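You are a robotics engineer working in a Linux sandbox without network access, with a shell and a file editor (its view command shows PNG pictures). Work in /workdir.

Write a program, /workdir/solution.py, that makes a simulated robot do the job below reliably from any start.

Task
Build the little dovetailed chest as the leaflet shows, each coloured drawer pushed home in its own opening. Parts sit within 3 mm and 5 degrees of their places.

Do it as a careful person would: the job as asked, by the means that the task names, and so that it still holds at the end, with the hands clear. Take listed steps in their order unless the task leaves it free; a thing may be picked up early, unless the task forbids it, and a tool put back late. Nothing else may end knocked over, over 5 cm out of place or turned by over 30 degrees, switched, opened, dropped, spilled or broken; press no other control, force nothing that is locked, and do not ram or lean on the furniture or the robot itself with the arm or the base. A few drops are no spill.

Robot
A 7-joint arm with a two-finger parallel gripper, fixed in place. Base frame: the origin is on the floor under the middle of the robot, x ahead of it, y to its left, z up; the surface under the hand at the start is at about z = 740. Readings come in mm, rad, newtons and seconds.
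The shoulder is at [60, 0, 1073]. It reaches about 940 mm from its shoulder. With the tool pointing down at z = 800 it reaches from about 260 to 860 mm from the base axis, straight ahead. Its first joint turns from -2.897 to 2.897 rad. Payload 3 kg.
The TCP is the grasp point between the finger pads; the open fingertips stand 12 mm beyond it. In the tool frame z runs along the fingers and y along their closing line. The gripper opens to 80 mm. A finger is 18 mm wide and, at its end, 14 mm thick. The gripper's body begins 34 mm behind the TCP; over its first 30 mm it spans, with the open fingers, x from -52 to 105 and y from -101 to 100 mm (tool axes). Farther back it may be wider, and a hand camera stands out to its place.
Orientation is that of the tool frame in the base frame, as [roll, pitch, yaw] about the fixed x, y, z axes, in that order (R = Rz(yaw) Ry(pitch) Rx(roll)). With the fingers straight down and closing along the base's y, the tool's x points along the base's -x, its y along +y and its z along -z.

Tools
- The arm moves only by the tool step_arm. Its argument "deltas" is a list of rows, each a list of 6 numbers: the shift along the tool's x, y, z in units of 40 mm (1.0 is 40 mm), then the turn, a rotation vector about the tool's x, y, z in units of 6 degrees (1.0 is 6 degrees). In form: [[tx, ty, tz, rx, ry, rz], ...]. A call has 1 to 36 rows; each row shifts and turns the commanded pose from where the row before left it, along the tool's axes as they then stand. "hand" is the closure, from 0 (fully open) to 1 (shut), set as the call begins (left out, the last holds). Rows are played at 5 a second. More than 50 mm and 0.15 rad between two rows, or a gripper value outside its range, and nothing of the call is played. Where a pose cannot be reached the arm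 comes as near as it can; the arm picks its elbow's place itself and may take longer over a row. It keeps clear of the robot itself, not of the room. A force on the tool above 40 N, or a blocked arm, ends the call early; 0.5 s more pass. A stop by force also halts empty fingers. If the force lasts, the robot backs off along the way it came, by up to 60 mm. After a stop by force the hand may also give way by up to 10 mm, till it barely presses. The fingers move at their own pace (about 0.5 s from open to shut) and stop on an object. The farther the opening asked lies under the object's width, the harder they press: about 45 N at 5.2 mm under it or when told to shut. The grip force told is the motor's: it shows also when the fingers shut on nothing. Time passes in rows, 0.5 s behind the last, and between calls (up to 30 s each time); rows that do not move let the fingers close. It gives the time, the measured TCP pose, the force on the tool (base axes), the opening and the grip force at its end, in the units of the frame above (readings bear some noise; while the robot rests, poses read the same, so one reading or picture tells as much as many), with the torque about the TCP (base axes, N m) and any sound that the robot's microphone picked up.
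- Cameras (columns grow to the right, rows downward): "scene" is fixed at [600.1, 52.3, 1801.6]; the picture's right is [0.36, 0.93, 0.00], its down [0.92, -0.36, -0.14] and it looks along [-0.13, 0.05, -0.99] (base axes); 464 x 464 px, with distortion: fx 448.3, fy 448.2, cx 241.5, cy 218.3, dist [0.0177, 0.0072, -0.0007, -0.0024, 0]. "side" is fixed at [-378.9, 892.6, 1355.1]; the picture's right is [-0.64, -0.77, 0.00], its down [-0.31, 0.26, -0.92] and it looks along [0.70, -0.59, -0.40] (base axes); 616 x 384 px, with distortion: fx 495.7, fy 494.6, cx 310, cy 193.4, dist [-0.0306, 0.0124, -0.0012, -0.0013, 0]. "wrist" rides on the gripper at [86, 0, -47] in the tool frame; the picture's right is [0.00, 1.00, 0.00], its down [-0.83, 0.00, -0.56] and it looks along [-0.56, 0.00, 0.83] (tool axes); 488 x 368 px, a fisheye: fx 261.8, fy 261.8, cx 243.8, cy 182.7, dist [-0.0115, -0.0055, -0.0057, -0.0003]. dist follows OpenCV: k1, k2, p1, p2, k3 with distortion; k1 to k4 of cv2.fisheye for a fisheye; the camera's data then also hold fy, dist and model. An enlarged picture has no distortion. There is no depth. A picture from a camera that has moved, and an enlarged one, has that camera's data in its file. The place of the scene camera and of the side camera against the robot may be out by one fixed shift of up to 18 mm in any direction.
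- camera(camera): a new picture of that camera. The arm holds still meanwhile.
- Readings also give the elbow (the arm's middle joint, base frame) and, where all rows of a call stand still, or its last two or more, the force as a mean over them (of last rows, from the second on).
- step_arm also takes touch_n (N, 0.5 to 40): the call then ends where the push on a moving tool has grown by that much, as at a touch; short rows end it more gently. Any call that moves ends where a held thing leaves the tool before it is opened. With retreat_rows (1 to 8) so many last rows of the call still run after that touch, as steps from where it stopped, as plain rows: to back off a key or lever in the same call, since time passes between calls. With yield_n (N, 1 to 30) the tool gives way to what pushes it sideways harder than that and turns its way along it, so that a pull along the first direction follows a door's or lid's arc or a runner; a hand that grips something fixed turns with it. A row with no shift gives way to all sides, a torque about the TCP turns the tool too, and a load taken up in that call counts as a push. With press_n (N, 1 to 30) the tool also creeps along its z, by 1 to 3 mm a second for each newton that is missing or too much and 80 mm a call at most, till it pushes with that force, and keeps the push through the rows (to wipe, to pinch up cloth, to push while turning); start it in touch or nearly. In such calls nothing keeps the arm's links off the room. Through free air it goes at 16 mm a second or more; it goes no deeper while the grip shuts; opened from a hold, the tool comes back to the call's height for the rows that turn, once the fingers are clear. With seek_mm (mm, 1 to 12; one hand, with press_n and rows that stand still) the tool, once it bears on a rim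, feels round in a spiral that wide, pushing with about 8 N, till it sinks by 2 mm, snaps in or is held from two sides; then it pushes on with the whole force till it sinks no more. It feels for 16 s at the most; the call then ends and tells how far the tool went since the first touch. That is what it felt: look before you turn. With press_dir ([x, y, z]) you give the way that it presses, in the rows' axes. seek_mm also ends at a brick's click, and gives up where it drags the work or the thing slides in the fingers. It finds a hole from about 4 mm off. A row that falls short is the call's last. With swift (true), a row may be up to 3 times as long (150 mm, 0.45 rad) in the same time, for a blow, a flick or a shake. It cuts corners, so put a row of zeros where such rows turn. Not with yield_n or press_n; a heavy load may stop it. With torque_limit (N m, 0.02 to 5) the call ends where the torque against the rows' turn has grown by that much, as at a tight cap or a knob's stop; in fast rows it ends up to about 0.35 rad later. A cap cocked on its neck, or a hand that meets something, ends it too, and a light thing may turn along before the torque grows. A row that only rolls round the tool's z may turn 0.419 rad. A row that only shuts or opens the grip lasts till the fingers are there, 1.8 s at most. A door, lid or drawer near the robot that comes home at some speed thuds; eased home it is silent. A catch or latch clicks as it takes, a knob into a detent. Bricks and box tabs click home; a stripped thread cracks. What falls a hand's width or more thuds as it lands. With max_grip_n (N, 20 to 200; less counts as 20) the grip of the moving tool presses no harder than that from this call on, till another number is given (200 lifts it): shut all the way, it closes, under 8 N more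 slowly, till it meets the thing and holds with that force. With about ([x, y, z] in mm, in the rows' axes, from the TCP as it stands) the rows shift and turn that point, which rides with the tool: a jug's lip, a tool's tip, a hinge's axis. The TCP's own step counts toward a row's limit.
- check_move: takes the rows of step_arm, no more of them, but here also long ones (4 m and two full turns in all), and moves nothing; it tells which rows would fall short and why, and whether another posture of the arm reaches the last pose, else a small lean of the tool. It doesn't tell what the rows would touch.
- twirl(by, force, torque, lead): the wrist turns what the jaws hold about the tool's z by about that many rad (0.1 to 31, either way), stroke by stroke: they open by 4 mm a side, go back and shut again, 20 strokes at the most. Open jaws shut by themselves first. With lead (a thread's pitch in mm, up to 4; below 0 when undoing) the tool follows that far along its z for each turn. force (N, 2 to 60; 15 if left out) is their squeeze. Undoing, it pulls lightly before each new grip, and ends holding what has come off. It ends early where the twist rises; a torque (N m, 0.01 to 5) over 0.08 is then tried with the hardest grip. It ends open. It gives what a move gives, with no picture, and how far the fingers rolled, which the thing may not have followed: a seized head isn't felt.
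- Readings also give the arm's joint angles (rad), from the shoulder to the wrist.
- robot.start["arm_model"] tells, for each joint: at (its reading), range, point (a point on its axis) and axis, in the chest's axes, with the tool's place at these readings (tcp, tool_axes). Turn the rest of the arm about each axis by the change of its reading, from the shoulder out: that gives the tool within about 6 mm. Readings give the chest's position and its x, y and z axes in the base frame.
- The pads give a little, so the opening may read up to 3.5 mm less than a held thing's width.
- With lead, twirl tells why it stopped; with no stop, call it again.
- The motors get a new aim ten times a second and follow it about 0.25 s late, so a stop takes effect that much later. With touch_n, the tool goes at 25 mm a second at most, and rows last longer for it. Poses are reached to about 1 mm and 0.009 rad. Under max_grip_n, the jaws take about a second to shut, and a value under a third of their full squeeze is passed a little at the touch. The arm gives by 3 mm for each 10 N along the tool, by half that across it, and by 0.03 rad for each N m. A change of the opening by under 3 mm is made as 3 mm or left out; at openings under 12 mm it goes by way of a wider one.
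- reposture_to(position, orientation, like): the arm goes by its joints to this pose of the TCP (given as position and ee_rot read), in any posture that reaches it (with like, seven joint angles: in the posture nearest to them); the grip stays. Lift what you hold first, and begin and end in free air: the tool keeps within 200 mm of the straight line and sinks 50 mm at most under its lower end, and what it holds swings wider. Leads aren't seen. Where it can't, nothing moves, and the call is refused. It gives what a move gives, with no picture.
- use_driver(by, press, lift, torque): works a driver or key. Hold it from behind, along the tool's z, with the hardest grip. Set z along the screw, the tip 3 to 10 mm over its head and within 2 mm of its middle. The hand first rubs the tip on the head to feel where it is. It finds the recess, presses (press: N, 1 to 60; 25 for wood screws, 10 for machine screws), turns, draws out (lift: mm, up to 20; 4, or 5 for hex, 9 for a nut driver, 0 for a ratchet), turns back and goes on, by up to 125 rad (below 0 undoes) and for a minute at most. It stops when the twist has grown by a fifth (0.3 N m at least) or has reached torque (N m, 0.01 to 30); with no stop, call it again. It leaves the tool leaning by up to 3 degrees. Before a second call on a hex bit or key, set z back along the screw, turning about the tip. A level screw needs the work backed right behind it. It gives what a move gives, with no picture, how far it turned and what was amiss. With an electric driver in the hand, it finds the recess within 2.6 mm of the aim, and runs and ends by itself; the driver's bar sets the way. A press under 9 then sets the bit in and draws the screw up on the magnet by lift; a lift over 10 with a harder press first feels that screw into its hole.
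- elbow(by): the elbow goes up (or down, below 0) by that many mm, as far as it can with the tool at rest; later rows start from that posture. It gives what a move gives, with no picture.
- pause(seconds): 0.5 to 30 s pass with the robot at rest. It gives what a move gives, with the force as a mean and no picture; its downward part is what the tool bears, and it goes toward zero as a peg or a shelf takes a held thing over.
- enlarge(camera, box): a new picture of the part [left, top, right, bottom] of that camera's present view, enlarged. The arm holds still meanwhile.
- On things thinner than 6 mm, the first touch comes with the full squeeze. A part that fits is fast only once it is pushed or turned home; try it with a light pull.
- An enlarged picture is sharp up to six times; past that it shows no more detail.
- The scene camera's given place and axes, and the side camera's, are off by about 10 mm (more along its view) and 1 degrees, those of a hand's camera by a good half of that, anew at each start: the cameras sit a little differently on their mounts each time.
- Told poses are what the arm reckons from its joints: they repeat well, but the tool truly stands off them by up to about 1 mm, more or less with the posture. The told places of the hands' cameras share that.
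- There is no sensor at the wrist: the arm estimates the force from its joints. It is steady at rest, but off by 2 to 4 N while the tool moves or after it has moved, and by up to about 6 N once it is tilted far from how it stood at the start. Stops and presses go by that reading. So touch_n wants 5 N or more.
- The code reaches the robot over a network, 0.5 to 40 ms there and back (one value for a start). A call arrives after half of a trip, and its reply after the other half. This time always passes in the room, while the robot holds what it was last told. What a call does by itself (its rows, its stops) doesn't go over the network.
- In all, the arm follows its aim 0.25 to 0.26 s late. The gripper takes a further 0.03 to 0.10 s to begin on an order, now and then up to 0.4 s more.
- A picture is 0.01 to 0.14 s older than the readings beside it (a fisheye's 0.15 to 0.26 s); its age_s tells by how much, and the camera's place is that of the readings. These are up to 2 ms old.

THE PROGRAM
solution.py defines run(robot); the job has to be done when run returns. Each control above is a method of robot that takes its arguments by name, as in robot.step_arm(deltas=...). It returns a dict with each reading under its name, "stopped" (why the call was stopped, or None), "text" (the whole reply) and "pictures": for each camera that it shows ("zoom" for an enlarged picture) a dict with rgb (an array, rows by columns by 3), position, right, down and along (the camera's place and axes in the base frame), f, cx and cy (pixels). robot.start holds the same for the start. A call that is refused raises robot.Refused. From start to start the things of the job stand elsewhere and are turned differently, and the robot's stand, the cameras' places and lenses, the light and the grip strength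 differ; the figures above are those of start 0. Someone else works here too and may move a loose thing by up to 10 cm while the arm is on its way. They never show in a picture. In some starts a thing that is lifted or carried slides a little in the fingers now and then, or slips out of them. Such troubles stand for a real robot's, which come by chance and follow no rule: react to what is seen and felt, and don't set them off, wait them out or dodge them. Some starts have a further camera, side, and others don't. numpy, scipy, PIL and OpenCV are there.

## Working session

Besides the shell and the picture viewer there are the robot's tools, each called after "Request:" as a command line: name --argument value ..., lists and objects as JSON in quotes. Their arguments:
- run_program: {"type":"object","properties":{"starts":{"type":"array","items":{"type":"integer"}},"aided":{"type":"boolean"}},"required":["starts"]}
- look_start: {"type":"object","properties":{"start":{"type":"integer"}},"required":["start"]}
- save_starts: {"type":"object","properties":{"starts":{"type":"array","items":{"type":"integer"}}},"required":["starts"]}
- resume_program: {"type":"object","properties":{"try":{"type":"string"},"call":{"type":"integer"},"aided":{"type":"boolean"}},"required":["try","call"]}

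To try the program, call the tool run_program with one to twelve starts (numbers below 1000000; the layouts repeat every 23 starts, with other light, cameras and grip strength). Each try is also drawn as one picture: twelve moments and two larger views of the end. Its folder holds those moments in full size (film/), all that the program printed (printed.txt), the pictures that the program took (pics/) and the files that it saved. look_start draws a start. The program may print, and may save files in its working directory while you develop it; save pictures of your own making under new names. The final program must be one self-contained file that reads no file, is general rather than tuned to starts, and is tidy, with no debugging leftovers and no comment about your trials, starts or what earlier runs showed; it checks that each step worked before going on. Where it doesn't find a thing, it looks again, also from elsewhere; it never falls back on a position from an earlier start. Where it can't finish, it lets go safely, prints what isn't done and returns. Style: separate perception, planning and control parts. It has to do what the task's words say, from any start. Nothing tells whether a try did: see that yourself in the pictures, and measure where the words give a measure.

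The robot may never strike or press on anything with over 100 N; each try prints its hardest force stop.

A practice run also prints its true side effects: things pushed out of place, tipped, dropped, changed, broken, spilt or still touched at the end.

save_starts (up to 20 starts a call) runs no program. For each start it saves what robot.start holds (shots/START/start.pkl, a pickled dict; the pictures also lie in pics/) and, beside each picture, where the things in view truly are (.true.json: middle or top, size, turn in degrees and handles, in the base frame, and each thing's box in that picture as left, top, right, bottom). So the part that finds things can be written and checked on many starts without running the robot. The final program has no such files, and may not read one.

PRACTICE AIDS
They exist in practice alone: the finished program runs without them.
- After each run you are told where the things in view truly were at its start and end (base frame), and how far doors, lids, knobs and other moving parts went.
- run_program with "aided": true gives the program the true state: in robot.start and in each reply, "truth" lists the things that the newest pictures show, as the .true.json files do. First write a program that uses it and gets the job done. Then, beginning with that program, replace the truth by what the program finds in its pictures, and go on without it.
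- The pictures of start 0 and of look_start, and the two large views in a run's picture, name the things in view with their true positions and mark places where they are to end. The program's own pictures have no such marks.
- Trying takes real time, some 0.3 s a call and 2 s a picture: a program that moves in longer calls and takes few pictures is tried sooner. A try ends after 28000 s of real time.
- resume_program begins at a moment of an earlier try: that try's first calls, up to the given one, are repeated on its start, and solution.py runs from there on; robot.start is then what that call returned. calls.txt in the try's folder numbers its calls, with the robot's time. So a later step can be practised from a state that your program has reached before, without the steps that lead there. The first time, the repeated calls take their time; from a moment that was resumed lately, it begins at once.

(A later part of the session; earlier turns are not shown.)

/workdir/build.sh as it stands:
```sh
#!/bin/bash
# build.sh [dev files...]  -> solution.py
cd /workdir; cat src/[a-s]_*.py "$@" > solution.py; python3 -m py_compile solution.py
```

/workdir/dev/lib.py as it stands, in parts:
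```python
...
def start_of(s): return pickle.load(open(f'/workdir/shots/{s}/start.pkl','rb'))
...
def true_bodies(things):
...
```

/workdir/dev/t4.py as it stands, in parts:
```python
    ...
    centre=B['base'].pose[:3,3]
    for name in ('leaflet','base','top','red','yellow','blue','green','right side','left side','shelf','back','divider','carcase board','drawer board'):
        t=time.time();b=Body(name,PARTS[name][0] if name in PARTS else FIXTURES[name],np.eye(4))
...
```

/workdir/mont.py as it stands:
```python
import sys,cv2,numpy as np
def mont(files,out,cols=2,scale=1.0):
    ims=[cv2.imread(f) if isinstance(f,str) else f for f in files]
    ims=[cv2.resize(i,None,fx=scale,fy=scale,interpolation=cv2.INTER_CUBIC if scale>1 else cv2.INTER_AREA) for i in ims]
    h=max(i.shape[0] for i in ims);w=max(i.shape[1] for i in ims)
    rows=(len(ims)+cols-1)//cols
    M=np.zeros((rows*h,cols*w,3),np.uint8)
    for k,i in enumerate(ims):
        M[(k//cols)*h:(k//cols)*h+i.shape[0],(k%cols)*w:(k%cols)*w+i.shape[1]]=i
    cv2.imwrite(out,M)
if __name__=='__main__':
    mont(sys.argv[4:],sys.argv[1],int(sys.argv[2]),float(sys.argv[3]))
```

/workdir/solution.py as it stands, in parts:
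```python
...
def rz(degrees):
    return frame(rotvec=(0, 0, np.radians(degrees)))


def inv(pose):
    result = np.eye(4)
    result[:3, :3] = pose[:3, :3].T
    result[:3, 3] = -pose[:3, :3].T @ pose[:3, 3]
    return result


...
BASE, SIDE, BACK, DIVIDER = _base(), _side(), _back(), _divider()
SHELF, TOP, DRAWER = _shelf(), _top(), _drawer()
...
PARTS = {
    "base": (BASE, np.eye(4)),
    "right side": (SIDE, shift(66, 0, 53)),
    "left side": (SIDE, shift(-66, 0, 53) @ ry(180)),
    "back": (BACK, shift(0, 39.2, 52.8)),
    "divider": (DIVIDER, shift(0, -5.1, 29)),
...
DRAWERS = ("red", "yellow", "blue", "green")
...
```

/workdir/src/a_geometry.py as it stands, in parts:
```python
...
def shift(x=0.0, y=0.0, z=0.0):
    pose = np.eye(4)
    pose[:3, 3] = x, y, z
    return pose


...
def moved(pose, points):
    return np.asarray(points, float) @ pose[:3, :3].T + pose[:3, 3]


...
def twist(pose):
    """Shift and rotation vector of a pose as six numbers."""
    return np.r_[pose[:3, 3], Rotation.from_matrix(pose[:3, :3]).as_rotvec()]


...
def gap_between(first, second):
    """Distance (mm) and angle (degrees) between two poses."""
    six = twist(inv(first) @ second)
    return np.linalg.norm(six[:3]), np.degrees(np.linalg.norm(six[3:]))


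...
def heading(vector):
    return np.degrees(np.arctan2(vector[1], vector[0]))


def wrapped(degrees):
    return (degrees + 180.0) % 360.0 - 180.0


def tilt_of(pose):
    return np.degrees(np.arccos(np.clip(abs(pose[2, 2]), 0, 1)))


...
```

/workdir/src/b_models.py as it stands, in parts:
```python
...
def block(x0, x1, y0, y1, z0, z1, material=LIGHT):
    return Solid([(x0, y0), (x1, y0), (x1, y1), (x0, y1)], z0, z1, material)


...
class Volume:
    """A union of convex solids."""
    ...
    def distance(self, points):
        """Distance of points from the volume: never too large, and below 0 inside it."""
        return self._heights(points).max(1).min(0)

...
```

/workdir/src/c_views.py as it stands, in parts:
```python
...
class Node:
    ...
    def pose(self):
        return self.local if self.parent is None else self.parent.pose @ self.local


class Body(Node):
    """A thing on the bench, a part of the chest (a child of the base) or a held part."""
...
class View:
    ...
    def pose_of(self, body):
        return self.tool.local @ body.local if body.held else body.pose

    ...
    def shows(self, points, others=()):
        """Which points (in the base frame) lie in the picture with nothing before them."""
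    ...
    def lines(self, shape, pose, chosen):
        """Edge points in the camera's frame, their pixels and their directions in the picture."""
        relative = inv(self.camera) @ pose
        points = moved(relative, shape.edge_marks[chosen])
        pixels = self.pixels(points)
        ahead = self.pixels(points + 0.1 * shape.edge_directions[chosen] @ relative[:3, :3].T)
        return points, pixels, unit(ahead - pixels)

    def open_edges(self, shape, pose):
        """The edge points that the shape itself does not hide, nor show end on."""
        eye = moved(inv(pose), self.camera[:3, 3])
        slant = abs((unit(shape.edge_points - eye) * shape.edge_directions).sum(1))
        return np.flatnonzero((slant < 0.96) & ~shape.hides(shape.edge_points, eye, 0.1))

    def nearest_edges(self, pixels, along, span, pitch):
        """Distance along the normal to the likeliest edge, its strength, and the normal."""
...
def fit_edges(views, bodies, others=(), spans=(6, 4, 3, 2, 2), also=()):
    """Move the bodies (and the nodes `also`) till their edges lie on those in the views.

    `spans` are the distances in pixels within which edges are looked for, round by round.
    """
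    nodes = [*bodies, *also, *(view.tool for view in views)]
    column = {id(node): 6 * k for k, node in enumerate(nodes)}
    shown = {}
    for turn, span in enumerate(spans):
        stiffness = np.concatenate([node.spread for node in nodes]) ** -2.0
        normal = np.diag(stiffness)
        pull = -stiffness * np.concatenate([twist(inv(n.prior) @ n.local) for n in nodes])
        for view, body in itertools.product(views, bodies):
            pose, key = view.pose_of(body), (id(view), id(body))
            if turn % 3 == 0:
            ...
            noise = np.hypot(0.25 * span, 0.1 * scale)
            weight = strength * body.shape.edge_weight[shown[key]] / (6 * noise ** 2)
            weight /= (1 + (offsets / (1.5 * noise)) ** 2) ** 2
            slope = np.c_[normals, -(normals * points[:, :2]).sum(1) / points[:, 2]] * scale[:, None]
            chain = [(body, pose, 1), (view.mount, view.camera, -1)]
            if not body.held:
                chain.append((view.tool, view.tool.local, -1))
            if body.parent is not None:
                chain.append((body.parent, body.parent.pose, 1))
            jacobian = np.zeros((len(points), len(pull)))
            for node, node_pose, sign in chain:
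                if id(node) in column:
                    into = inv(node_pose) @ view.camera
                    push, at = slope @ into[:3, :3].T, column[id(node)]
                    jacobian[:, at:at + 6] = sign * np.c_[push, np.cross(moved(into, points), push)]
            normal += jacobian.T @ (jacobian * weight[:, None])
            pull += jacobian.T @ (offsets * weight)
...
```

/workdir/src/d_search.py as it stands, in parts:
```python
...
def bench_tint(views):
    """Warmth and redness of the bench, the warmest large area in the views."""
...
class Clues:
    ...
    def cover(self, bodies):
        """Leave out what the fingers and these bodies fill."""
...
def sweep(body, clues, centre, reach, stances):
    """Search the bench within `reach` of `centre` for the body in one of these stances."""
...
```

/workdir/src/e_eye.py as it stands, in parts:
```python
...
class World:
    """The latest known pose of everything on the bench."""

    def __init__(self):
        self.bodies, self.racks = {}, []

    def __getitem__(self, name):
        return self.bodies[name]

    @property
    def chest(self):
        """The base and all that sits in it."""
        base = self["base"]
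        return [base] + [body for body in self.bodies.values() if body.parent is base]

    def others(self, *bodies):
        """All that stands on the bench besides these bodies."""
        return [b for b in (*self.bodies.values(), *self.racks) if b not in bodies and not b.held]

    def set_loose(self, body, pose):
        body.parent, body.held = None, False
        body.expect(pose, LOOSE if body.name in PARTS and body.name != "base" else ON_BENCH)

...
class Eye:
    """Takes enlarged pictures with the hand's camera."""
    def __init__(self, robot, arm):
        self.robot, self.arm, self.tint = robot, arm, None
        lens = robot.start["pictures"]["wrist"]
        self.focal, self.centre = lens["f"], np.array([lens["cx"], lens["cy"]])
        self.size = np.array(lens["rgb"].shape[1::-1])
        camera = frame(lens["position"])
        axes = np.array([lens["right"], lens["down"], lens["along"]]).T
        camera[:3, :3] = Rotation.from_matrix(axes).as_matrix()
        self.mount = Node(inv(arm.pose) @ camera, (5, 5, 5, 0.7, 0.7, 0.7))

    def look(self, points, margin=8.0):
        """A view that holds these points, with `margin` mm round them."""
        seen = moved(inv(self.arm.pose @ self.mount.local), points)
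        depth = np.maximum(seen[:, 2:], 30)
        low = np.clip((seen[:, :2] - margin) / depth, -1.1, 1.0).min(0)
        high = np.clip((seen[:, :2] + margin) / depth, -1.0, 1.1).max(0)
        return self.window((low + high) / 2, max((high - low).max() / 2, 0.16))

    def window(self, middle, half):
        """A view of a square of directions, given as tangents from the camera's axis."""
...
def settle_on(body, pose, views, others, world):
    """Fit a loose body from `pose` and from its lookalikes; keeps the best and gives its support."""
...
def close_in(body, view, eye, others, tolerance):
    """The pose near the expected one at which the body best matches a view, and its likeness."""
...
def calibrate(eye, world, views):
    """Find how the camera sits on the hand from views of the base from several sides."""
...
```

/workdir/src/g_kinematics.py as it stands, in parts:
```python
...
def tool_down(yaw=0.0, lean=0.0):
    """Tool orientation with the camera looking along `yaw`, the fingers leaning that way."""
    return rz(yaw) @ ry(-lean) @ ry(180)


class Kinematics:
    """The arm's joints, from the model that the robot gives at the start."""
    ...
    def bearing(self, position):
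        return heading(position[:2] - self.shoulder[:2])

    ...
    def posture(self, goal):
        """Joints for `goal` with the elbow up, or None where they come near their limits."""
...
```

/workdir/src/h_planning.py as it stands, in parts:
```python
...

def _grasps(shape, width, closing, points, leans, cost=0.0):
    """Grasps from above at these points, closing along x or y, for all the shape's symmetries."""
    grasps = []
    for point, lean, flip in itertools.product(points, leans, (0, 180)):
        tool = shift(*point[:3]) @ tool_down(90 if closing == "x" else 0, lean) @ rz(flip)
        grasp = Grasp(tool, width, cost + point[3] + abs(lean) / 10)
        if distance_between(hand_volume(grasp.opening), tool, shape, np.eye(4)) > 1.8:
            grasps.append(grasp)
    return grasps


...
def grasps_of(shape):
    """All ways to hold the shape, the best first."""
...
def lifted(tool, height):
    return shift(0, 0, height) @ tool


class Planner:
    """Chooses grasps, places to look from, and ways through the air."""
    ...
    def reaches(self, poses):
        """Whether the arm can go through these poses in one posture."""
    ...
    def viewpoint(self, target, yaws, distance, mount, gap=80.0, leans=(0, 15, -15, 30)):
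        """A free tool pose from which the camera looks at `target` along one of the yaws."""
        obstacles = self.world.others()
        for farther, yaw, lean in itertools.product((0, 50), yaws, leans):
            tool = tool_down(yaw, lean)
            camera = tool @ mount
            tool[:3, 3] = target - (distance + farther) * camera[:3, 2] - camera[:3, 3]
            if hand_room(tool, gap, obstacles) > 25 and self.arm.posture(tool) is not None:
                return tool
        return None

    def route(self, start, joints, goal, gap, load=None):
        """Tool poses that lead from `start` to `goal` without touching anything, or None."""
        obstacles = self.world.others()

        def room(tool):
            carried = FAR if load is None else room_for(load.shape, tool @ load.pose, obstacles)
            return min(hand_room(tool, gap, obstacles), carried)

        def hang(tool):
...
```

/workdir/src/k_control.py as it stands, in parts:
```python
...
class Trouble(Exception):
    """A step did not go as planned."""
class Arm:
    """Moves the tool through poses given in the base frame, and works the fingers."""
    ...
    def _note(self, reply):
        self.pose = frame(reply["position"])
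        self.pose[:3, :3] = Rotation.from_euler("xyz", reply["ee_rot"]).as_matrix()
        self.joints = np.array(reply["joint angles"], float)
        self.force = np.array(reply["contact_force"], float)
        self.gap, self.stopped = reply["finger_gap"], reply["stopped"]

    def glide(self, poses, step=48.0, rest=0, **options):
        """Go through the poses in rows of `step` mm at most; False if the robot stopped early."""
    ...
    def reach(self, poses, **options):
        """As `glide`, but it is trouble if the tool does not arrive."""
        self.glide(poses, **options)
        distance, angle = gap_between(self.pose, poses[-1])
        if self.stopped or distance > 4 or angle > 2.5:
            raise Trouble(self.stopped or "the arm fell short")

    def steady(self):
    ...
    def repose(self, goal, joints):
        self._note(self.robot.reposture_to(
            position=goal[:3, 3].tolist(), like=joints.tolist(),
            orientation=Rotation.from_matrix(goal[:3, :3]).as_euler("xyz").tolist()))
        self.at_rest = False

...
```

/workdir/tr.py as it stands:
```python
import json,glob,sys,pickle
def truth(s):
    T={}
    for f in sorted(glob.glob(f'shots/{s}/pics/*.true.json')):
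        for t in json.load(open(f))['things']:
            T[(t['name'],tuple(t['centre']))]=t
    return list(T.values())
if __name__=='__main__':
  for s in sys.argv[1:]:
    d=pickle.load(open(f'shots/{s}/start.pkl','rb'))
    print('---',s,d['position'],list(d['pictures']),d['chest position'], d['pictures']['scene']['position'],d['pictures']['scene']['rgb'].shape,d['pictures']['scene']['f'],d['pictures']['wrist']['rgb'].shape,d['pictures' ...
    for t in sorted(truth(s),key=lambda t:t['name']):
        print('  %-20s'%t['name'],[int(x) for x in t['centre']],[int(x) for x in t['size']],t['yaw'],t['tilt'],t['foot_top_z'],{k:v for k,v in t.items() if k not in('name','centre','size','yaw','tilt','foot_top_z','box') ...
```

View /workdir/start0/pics/000_scene.png

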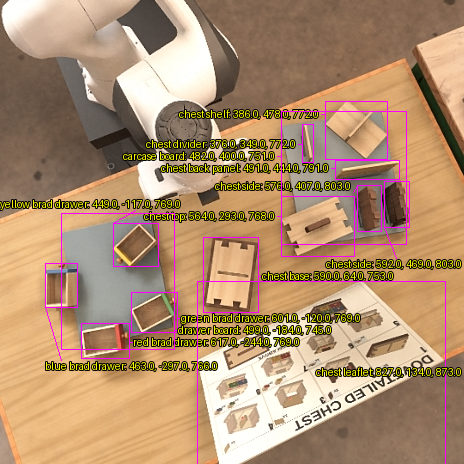

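View /workdir/start0/pics/000_wrist.png

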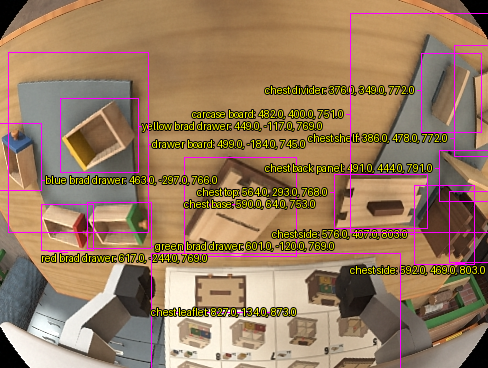

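```bash
cd /workdir && python3 - <<'E'
import re
p='src/c_views.py';s=open(p).read()
s=s.replace("return self.tool.local @ body.local if body.held else body.pose","return self.tool.local @ body.pose if body.held else body.pose")
s=s.replace("""    nodes = [*bodies, *also, *(view.tool for view in views)]
""","""    grips = [body.parent for body in bodies if body.held]
    nodes = [*bodies, *grips, *also, *{id(view.tool): view.tool for view in views}.values()]
""")
s=s.replace("chain.append((body.parent, body.parent.pose, 1))","chain.append((body.parent, pose @ inv(body.local), 1))")
open(p,'w').write(s)
p='src/h_planning.py';s=open(p).read()
s=s.replace("def _grasps(shape, width, closing, points, leans, cost=0.0):","def _grasps(shape, width, closing, points, leans):").replace("cost + point[3]","point[3]")
open(p,'w').write(s)
E
cat > dev/t5.py <<'E'
exec(open('/workdir/dev/lib.py').read())
import os;os.chdir('/workdir')
for sh,n in ((SIDE,'side'),(BACK,'back'),(DIVIDER,'div'),(SHELF,'shelf'),(TOP,'top'),(DRAWER,'drawer')):
    t=time.time();g=grasps_of(sh);print(n,len(g),'%.2f'%(time.time()-t),[(x.tool[:3,3].round().tolist(),round(tilt_of(x.tool))) for x in g[:3]])
for s in range(23):
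    st=start_of(s);K=Kinematics(st);B=true_bodies(truth(s));b=B['base'];c=b.pose[:3,3]
    pt=Volume([block(-1,1,-1,1,-10,10)])
    d={n:round(float(o.shape.distance(moved(inv(o.pose),[[c[0],c[1],745],[c[0],c[1],770]])).min())) for n,o in B.items() if n!='base'}
    near=sorted(d.items(),key=lambda x:x[1])[:3]
    print(s,len(B),'z',c[2],'r',round(np.linalg.norm(c[:2]-K.shoulder[:2])),'back dir',round(wrapped(heading(b.pose[:,1])-K.bearing(c))),near,'sh',K.shoulder.round())
E
python3 dev/t5.py
```

```text
side 128 0.02 [([0.0, 0.0, 26.0], 0), ([0.0, 0.0, 26.0], 0), ([0.0, -0.0, -26.0], 0)]
back 160 0.01 [([0.0, 0.0, 26.0], 0), ([0.0, -0.0, -26.0], 0), ([0.0, 0.0, -26.0], 0)]
div 48 0.00 [([0.0, -33.0, 12.0], 35), ([0.0, 33.0, 12.0], 35), ([0.0, -33.0, 12.0], 35)]
shelf 40 0.00 [([0.0, 0.0, 8.0], 0), ([0.0, 0.0, 8.0], 0), ([0.0, 0.0, 8.0], 0)]
top 24 0.01 [([0.0, 0.0, 10.0], 0), ([0.0, 0.0, 10.0], 0), ([0.0, 0.0, 10.0], 0)]
drawer 4 0.01 [([0.0, -23.0, 3.0], 15), ([0.0, -23.0, 3.0], 8), ([0.0, -23.0, 3.0], 22)]
0 14 z 753.0 r 534 back dir -127 [('leaflet', 129), ('green', 136), ('drawer board', 155)] sh [  60.    0. 1073.]
1 13 z 753.0 r 498 back dir 44 [('yellow', 124), ('drawer board', 127), ('carcase board', 128)] sh [  60.   -0. 1073.]
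2 12 z 753.0 r 569 back dir -87 [('green', 107), ('drawer board', 160), ('top', 164)] sh [  60.    0. 1073.]
3 12 z 753.0 r 524 back dir -179 [('green', 103), ('top', 129), ('yellow', 162)] sh [  60.    0. 1073.]
4 12 z 753.0 r 493 back dir 67 [('green', 122), ('yellow', 152), ('carcase board', 190)] sh [  60.    0. 1073.]
5 12 z 753.0 r 658 back dir -15 [('green', 95), ('carcase board', 128), ('top', 140)] sh [  60.    0. 1073.]
6 13 z 753.0 r 599 back dir 68 [('drawer board', 101), ('leaflet', 104), ('green', 118)] sh [  60.    0. 1073.]
7 12 z 753.0 r 596 back dir -28 [('green', 156), ('top', 160), ('divider', 195)] sh [  60.    0. 1073.]
8 12 z 753.0 r 641 back dir 151 [('green', 122), ('carcase board', 149), ('top', 160)] sh [  60.   -0. 1073.]
9 12 z 753.0 r 601 back dir 106 [('top', 109), ('yellow', 156), ('green', 178)] sh [  60.   -0. 1073.]
10 11 z 753.0 r 573 back dir 85 [('top', 152), ('green', 165), ('yellow', 205)] sh [  60.    0. 1073.]
11 12 z 753.0 r 588 back dir -87 [('drawer board', 137), ('yellow', 138), ('top', 154)] sh [  60.   -0. 1073.]
12 12 z 753.0 r 707 back dir -65 [('green', 106), ('drawer board', 136), ('top', 140)] sh [  60.    0. 1073.]
13 12 z 753.0 r 652 back dir -40 [('green', 124), ('drawer board', 143), ('top', 174)] sh [  60.    0. 1073.]
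14 14 z 753.0 r 569 back dir 80 [('carcase board', 119), ('drawer board', 123), ('green', 125)] sh [  60.    0. 1073.]
15 12 z 753.0 r 480 back dir -108 [('top', 128), ('yellow', 149), ('divider', 164)] sh [  60.   -0. 1073.]
16 12 z 753.0 r 657 back dir 133 [('top', 115), ('carcase board', 176), ('yellow', 208)] sh [  60.    0. 1073.]
17 12 z 753.0 r 591 back dir 112 [('top', 128), ('green', 129), ('divider', 164)] sh [  60.    0. 1073.]
18 13 z 753.0 r 624 back dir 27 [('green', 122), ('drawer board', 131), ('carcase board', 139)] sh [  60.    0. 1073.]
19 12 z 753.0 r 520 back dir -103 [('top', 107), ('drawer board', 155), ('green', 180)] sh [  60.    0. 1073.]
20 12 z 753.0 r 515 back dir -142 [('top', 84), ('carcase board', 135), ('green', 151)] sh [  60.    0. 1073.]
21 11 z 753.0 r 633 back dir -116 [('top', 106), ('green', 121), ('divider', 191)] sh [  60.    0. 1073.]
22 12 z 753.0 r 590 back dir 97 [('green', 111), ('yellow', 142), ('drawer board', 143)] sh [  60.   -0. 1073.]
```

```bash
cd /workdir && ls runs/012_start3 runs/012_start3/* | head -40; cat runs/012_start3/calls.txt | cut -c1-200 | head; cat dev/t2.py; python3 -c "
import json,glob
print(json.dumps(json.load(open(sorted(glob.glob('shots/0/pics/*.true.json'))[0])))[:1200])"
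```

```text
runs/012_start3/calls.txt
runs/012_start3/film.png
runs/012_start3/printed.txt
runs/012_start3/solution.py
runs/012_start3/survey.pkl

runs/012_start3:
calls.txt
film
film.png
pics
printed.txt
solution.py
survey.pkl

runs/012_start3/film:
00_0s.png
01_0s.png
02_0s.png
03_6s.png
04_6s.png
05_6s.png
06_6s.png
07_6s.png
08_6s.png
09_8s.png
10_8s.png
11_8s.png

runs/012_start3/pics:
000_scene.json
000_scene.png
000_side.json
000_side.png
000_wrist.json
000_wrist.png
003_zoom.json
003_zoom.png
006_zoom.json
006_zoom.png
1 1.5 s step_arm
2 3.7 s step_arm
3 3.7 s enlarge
4 6.0 s step_arm
5 6.0 s enlarge
6 6.1 s enlarge
7 8.4 s step_arm
8 8.4 s enlarge
exec(open('/workdir/dev/lib.py').read())
D={}
for s in SURVEYS:
    st,V,m=survey_of(s);B=true_bodies(truth(s));t=time.time()
    for b in B.values(): b.expect(b.local,(.5,.5,.5,.3+b.tilt,.3+b.tilt,.4))
    fit_edges(V,list(B.values()),spans=(12,12,10,8,8,6,6,4,3,2,2),also=[m])
    x=twist(inv(m.prior)@m.local);print(s,x[:3],np.degrees(x[3:]),round(time.time()-t,1))
    D[s]=(V,B)
    if s==0: mont([overlay(v,list(B.values())) for v in V],'/workdir/v/a.png',3,.66)
pickle.dump(D,open('/workdir/dev/fitted.pkl','wb'))
{"time_s": 0.0, "things": [{"name": "chest base", "centre": [590.0, 64.0, 753.0], "size": [160.0, 108.0, 26.0], "yaw": 150.0, "tilt": 0, "foot_top_z": [740.0, 766.0], "box": [203, 237, 258, 312]}, {"name": "chest side", "centre": [592.0, 469.0, 803.0], "size": [12.0, 92.0, 103.0], "yaw": 76.0, "tilt": 180, "foot_top_z": [751.0, 854.0], "box": [384, 181, 409, 227]}, {"name": "chest side", "centre": [576.0, 407.0, 803.0], "size": [12.0, 92.0, 103.0], "yaw": -104.0, "tilt": 0, "foot_top_z": [751.0, 854.0], "box": [357, 185, 381, 231]}, {"name": "chest back panel", "centre": [491.0, 444.0, 791.0], "size": [129.0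, 6.0, 80.0], "yaw": -104.0, "tilt": 0, "foot_top_z": [751.0, 830.0], "box": [335, 160, 399, 179]}, {"name": "chest divider", "centre": [376.0, 349.0, 772.0], "size": [6.0, 82.0, 41.0], "yaw": -104.0, "tilt": 0, "foot_top_z": [751.0, 792.0], "box": [302, 124, 313, 162]}, {"name": "chest shelf", "centre": [386.0, 478.0, 772.0], "size": [129.0, 82.0, 43.0], "yaw": 25.0, "tilt": 0, "foot_top_z": [751.0, 794.0], "box": [325, 101, 387, 159]}, {"name": "chest top", "centre": [564.0, 293.0, 768.0], "size": [144.0, 92.0, 35.0], "yaw": -90.0, "tilt": 0, "foot_top_z": [751.0, 786.0], "box
```

```bash
cd /workdir && cat > src/m_scout.py <<'E'


class Mover:
    """Takes the hand, and what it holds, through the air."""

    def __init__(self, arm, planner):
        self.arm, self.planner = arm, planner

    def travel(self, goal):
        arm = self.arm
        for _ in range(3):
            way = self.planner.route(arm.pose, arm.joints, goal, arm.gap)
            if way is None:
                raise Trouble("there is no free way")
            if not arm.glide(way, rest=2):
                raise Trouble(arm.stopped)
            if arm.is_at(goal):
                return
            log("fell short", gap_between(arm.pose, goal), arm.joints)  #dev
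            self.untangle()
        raise Trouble("the arm fell short")

    def untangle(self):
        """Bring the arm back to its usual posture, high over the bench."""
        arm, kinematics = self.arm, self.planner.arm
        bearing = kinematics.bearing(arm.pose[:3, 3])
        home = shift(*kinematics.shoulder[:2], 0) @ rz(bearing) @ shift(450, 0, TABLE + 400) @ tool_down(45)
        arm.glide([lifted(arm.pose, max(0.0, home[2, 3] - arm.pose[2, 3]))])
        arm.repose(home, kinematics.posture(home))


# ======================================================================================
# Looking round
# ======================================================================================

SEARCH_ORDER = ("leaflet", "base", "top", *DRAWERS, "right side", "left side", "shelf", "back",
                "divider", "carcase board", "drawer board")
STATIONS = ((-36, 560), (-18, 680), (0, 560), (18, 680), (36, 560))


def extent(body):
    return moved(body.pose, body.shape.corners)


class Scout:
    """Moves the camera about to find things and keeps the world up to date."""

    def __init__(self, robot, mover, eye, world):
        self.mover, self.eye, self.world = mover, eye, world
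        self.arm, self.planner = mover.arm, mover.planner
        self.shoulder = self.planner.arm.shoulder
        scene = robot.start["pictures"]["scene"]
        origin, along = np.array(scene["position"]), np.array(scene["along"])
        self.middle = self.planner.arm.bearing(origin + along * (TABLE - origin[2]) / along[2])

    def overview(self, stations):
        """Wide views from high up, at these bearings (from the bench's middle) and reaches."""
        start = self.planner.arm.bearing(self.arm.pose[:3, 3]) - self.middle
        views = []
        for bearing, reach in sorted(stations, reverse=bool(start > 0)):
            self.mover.travel(shift(*self.shoulder[:2], 0) @ rz(self.middle + bearing)
                              @ shift(reach, 0, TABLE + 405) @ tool_down(0, -15))
            views.append(self.eye.window(np.array([0.0, -0.2]), 0.68))
        return views

    def find(self, names, views, centre, reach):
        """Search the views for these things, each in what the others leave unexplained."""
        world = self.world
        for name in names:
            world.bodies.pop(name, None)
        clues = self.eye.clues(views)
        for name in names:
            for clue in clues:
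                clue.cover([body for body in world.bodies.values() if not body.name.endswith("board")])
            body = Body(name, PARTS[name][0] if name in PARTS else FIXTURES[name], np.eye(4))
            poses, scores = sweep(body, clues, centre, reach, [np.eye(4)])
            log("find", name, scores[:3], poses[:1, :3, 3])  #dev
            if len(poses):
                world.set_loose(body, poses[0])
                world.bodies[name] = body

    def survey(self):
        self.arm.glide([lifted(self.arm.pose, max(0.0, TABLE + 360 - self.arm.pose[2, 3]))])
        views = self.overview(STATIONS)
        self.eye.tint = bench_tint(views)
        centre = moved(shift(*self.shoulder[:2], 0) @ rz(self.middle), (560, 0, TABLE))
        self.find(SEARCH_ORDER[:2], views, centre, 520)
        base = self.world["base"]
        radial = self.planner.arm.bearing(base.pose[:3, 3])
        near = [self.look_at(base, [radial + yaw], 230, 25) for yaw in (-90, 0, 90, 180)]
        if not calibrate(self.eye, self.world, near):
            raise Trouble("the base was not made out")
        self.find([name for name in SEARCH_ORDER if name != "base"], views, centre, 640)
        show("survey", views, self.world.others())  #dev
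        show("calib", near, [base])  #dev

    def look_at(self, body, yaws, distance=190, margin=14):
        """Go to where the camera looks at the body along one of the yaws, and take a view."""
        tool = self.planner.viewpoint(body.pose[:3, 3], yaws, distance, self.eye.mount.local, self.arm.gap)
        if tool is None:
            raise Trouble(f"there is no place to look at the {body.name} from")
        self.mover.travel(tool)
        return self.eye.look(extent(body), margin)
E
python3 - <<'E'
p='/workdir/src/k_control.py';s=open(p).read()
s=s.replace('''        self.glide(poses, **options)
        distance, angle = gap_between(self.pose, poses[-1])
        if self.stopped or distance > 4 or angle > 2.5:
            raise Trouble(self.stopped or "the arm fell short")
''','''        if not (self.glide(poses, **options) and self.is_at(poses[-1])):
            raise Trouble(self.stopped or "the arm fell short")

    def is_at(self, goal):
        distance, angle = gap_between(self.pose, goal)
        return distance < 4 and angle < 2.5
''')
open(p,'w').write(s)
p='/workdir/src/h_planning.py';s=open(p).read()
s=s.replace("def route(self, start, joints, goal, gap, load=None):","def route(self, start, joints, goal, gap):")
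s=s.replace('''        obstacles = self.world.others()

        def room(tool):''','''        obstacles, load = self.world.others(), self.world.load

        def room(tool):''')
open(p,'w').write(s)
p='/workdir/src/e_eye.py';s=open(p).read()
s=s.replace('''    def others(self, *bodies):''','''    @property
    def load(self):
        """The part in the fingers, if any."""
        return next((body for body in self.bodies.values() if body.held), None)

    def others(self, *bodies):''')
open(p,'w').write(s)
E
cat > dev/debug.py <<'E'


# ---------------- development hooks ----------------
import pickle, time, traceback, base64, zlib
np.set_printoptions(precision=2, suppress=True, linewidth=200)
DEV = {"calls": 0, "t": 0.0, "n": 0, "views": [], "cpu": time.process_time(), "truth": {}}


def _fmt(x):
    if isinstance(x, (float, np.floating)):
        return "%.2f" % x
    if isinstance(x, (tuple, list)):
        return "(" + " ".join(_fmt(y) for y in x) + ")"
    return str(x)


def log(*args):
    print("[%d %.0fs]" % (DEV["calls"], DEV["t"]), *[_fmt(a) for a in args], flush=True)


def six(pose):
    t = twist(pose)
    return np.r_[t[:3], np.degrees(t[3:])]


def overlay(view, bodies, others=(), k=2):
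    im = cv2.resize(np.clip(view.image, 0, 255).astype(np.uint8)[..., ::-1], None, fx=k, fy=k, interpolation=cv2.INTER_CUBIC)
    for b in bodies:
        if not isinstance(b.shape, Shape):
            continue
        P = view.pose_of(b); c = view.open_edges(b.shape, P)
        c = c[view.shows(moved(P, b.shape.edge_points[c]), [o for o in (*bodies, *others) if o is not b])]
        if not len(c):
            continue
        pts, px, al = view.lines(b.shape, P, c); o, s, n = view.nearest_edges(px, al, 2, np.full(len(c), 4.))
        for u, oo, ss in zip(px, o, s):
            cv2.circle(im, tuple(((u * k + (k - 1) / 2) * 16).astype(int)), 14, (0, 255, 0) if ss > .3 and abs(oo) < 1 else (255, 0, 255), -1, cv2.LINE_AA, 4)
    return im


def show(tag, views, bodies):
    t = time.process_time()
    ims = [overlay(v, bodies) for v in views]
    h = max(i.shape[0] for i in ims)
    im = np.hstack([cv2.copyMakeBorder(i, 0, h - i.shape[0], 0, 0, 0) for i in ims])
    DEV["n"] += 1
    cv2.imwrite("o%03d_%s.jpg" % (DEV["calls"], tag.replace(" ", "_")), im, [1, 88])


class Counted:
    def __init__(self, robot):
        self._robot, self.start, self.Refused = robot, robot.start, robot.Refused

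    def __getattr__(self, name):
        def call(**kw):
            DEV["calls"] += 1
            r = getattr(self._robot, name)(**kw)
            DEV["t"] = r.get("t", DEV["t"])
            if r.get("stopped"):
                log("STOPPED", name, r["stopped"], r.get("contact_force"))
            snd = [l for l in r["text"].splitlines() if "sound" in l.lower() or "heard" in l.lower()]
            if snd:
                log("SOUND", snd)
            if "truth" in r:
                DEV["truth"] = r["truth"]
            return r
        return call


_window = Eye.window


def _logged_window(self, middle, half):
    v = _window(self, middle, half)
    v.call = DEV["calls"]
    DEV["views"].append((DEV["calls"], self.arm.pose, self.arm.gap, self.mount.local, self.tint))
    return v


Eye.window = _logged_window


def world_state(world):
    out = []
    for b in world.bodies.values():
        out.append((b.name, b.pose if not b.held and b.parent is None else b.local, "held" if b.held else "loose" if b.parent is None else "seated", b.pose))
    return out, [(r.name, r.shape.high, r.pose) for r in world.racks]
E
cat > dev/x_survey.py <<'E'


def run(robot):
    robot = Counted(robot)
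    arm, world = Arm(robot), World()
    planner = Planner(Kinematics(robot.start), world)
    eye = Eye(robot, arm)
    scout = Scout(robot, Mover(arm, planner), eye, world)
    try:
        scout.survey()
        log("mount", six(inv(eye.mount.prior) @ eye.mount.local))
        radial = lambda b: planner.arm.bearing(b.pose[:3, 3])
        for name in ("right side", "left side", "back", "divider", "shelf", "top", "red", "green"):
            b = world[name]
            if name in DRAWERS: yaws = [heading(b.pose[:, 1]) + d for d in (0, 70, -70, 180)]
            else: yaws = [heading(b.pose[:, 1 if name in ("back", "top") else 0]) + d for d in (25, -25, 155, -155)]
            yaws.sort(key=lambda y: abs(wrapped(y - radial(b) - 45)))
            v = scout.look_at(b, yaws)
            others = world.others(b)
            pose, score = close_in(b, v, eye, others, 6)
            p0 = b.pose
            merit, all_ = settle_on(b, pose, [v], others, world)
            log(name, score, merit, all_, b.pose[:3, 3], heading(b.pose[:, 0]), b.pose[2, 2], "moved", gap_between(p0, pose))
            show(name, [v], [b])
    except Exception:
        traceback.print_exc()
    log("cpu", time.process_time() - DEV["cpu"])
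    pickle.dump((DEV["views"], world_state(world), eye.mount.prior), open("views.pkl", "wb"))
E
./build.sh dev/debug.py dev/x_survey.py
```

```text
(no output)
```

Request:
run_program --starts '[0]'

```text
start 0: the program ran to its end; ended at 91 s after 35 calls; force stops 0; side effects: none; picture: runs/014_start0/film.png
truly, at the start (base frame, mm): chest base middle [590.0, 64.0, 753.0], turned 150.0 degrees; chest side middle [592.0, 469.0, 803.0], turned 76.0 degrees; chest side middle [576.0, 407.0, 803.0], turned -104.0 degrees; chest back panel middle [491.0, 444.0, 791.0], turned -104.0 degrees; chest divider middle [376.0, 349.0, 772.0], turned -104.0 degrees; chest shelf middle [386.0, 478.0, 772.0], turned 25.0 degrees; chest top middle [564.0, 293.0, 768.0], turned -90.0 degrees; red brad drawer middle [617.0, -244.0, 769.0], turned 167.0 degrees; yellow brad drawer middle [449.0, -117.0, 769.0], turned 22.0 degrees; blue brad drawer middle [463.0, -297.0, 766.0], turned -112.0 degrees; green brad drawer middle [601.0, -120.0, 769.0], turned -175.0 degrees; drawer board middle [499.0, -184.0, 745.0], turned -100.0 degrees; carcase board middle [482.0, 400.0, 751.0], turned -104.0 degrees; chest leaflet middle [827.0, 134.0, 873.0], turned -88.0 degrees
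truly, at the end (base frame, mm): chest base middle [590.0, 64.0, 753.0], turned 150.0 degrees; chest side middle [592.0, 469.0, 803.0], turned 76.0 degrees; chest side middle [576.0, 407.0, 803.0], turned -104.0 degrees; chest back panel middle [491.0, 444.0, 791.0], turned -104.0 degrees; chest divider middle [376.0, 349.0, 772.0], turned -104.0 degrees; chest shelf middle [386.0, 478.0, 772.0], turned 25.0 degrees; chest top middle [564.0, 293.0, 768.0], turned -90.0 degrees; red brad drawer middle [617.0, -244.0, 769.0], turned 167.0 degrees; yellow brad drawer middle [449.0, -117.0, 769.0], turned 22.0 degrees; blue brad drawer middle [463.0, -297.0, 766.0], turned -112.0 degrees; green brad drawer middle [601.0, -120.0, 769.0], turned -175.0 degrees; drawer board middle [499.0, -184.0, 745.0], turned -100.0 degrees; chest leaflet middle [827.0, 134.0, 873.0], turned -88.0 degrees
[11 13s] find leaflet [0.57 0.55 0.45] [[832.29 138.94 872.5 ]]
[11 13s] find base [0.78 0.74 0.64] [[590.25  68.28 748.97]]
[19 38s] find leaflet [0.57 0.51 0.45] [[834.09 134.89 872.5 ]]
[19 38s] find top [0.66 0.65 0.63] [[563.94 294.05 770.24]]
[19 38s] find red [0.65 0.65 0.64] [[ 617.67 -246.48  765.33]]
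[19 38s] find yellow [0.7  0.68 0.65] [[ 448.71 -119.49  767.92]]
[19 38s] find blue [0.68 0.66 0.61] [[ 464.38 -298.22  765.31]]
[19 38s] find green [0.72 0.69 0.6 ] [[ 600.45 -119.59  766.83]]
[19 38s] find right side [0.61 0.5  0.48] [[575.47 407.64 800.67]]
[19 38s] find left side [0.54 0.52 0.49] [[590.62 468.22 804.37]]
[19 38s] find shelf [0.84 0.81 0.71] [[385.31 477.14 770.7 ]]
[19 38s] find back [0.73 0.73 0.62] [[489.86 442.77 790.73]]
[19 38s] find divider [0.82 0.78 0.78] [[375.24 347.63 771.52]]
[19 38s] find carcase board [0.83 0.57 0.52] [[480.16 398.66 745.5 ]]
[19 38s] find drawer board [0.71 0.64 0.61] [[ 498.89 -185.05  745.5 ]]
[19 38s] mount [-0.23 -2.45 -6.32 -0.42 -0.42 -0.26]
[21 72s] right side 0.54 0.75 (0.41 0.45 0.67 0.75) [577.22 405.99 802.93] -103.68 -1.00 moved (3.58 1.37)
[23 74s] left side 0.42 0.54 (0.50 0.51 0.51 0.54) [590.12 472.75 796.8 ] 76.52 -1.00 moved (8.02 1.01)
[25 76s] back 0.54 0.85 (0.85) [491.   443.6  790.59] 76.15 1.00 moved (2.90 3.16)
[27 79s] divider 0.71 0.90 (0.77 0.90) [376.34 349.68 770.35] 76.65 1.00 moved (1.82 2.77)
[29 82s] shelf 0.71 0.88 (0.88) [386.72 477.92 772.18] 25.58 1.00 moved (2.41 2.89)
[31 84s] top 0.71 0.91 (0.91) [564.39 292.46 767.45] 90.91 1.00 moved (3.34 0.51)
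[33 89s] red 0.55 0.89 (0.89) [ 616.29 -245.22  767.86] 167.98 1.00 moved (3.35 1.88)
[35 91s] green 0.66 0.87 (0.87) [ 600.55 -120.84  768.42] -174.20 1.00 moved (1.77 4.34)
[35 91s] cpu 41.79
```

```bash
cd /workdir/runs/014_start0 && ls && python3 /workdir/mont.py /workdir/v/a.png 2 0.9 o021*.jpg o023*.jpg && python3 -c "
import cv2
im=cv2.imread('o019_survey.jpg');print(im.shape)
w=im.shape[1]//5
import sys;sys.path.insert(0,'/workdir')
from mont import mont
mont([im[:,k*w:(k+1)*w] for k in range(5)],'/workdir/v/b.png',3,0.6)"
```

```text
calls.txt
film
film.png
o019_calib.jpg
o019_survey.jpg
o021_right_side.jpg
o023_left_side.jpg
o025_back.jpg
o027_divider.jpg
o029_shelf.jpg
o031_top.jpg
o033_red.jpg
o035_green.jpg
pics
printed.txt
solution.py
views.pkl
(976, 4880, 3)
```

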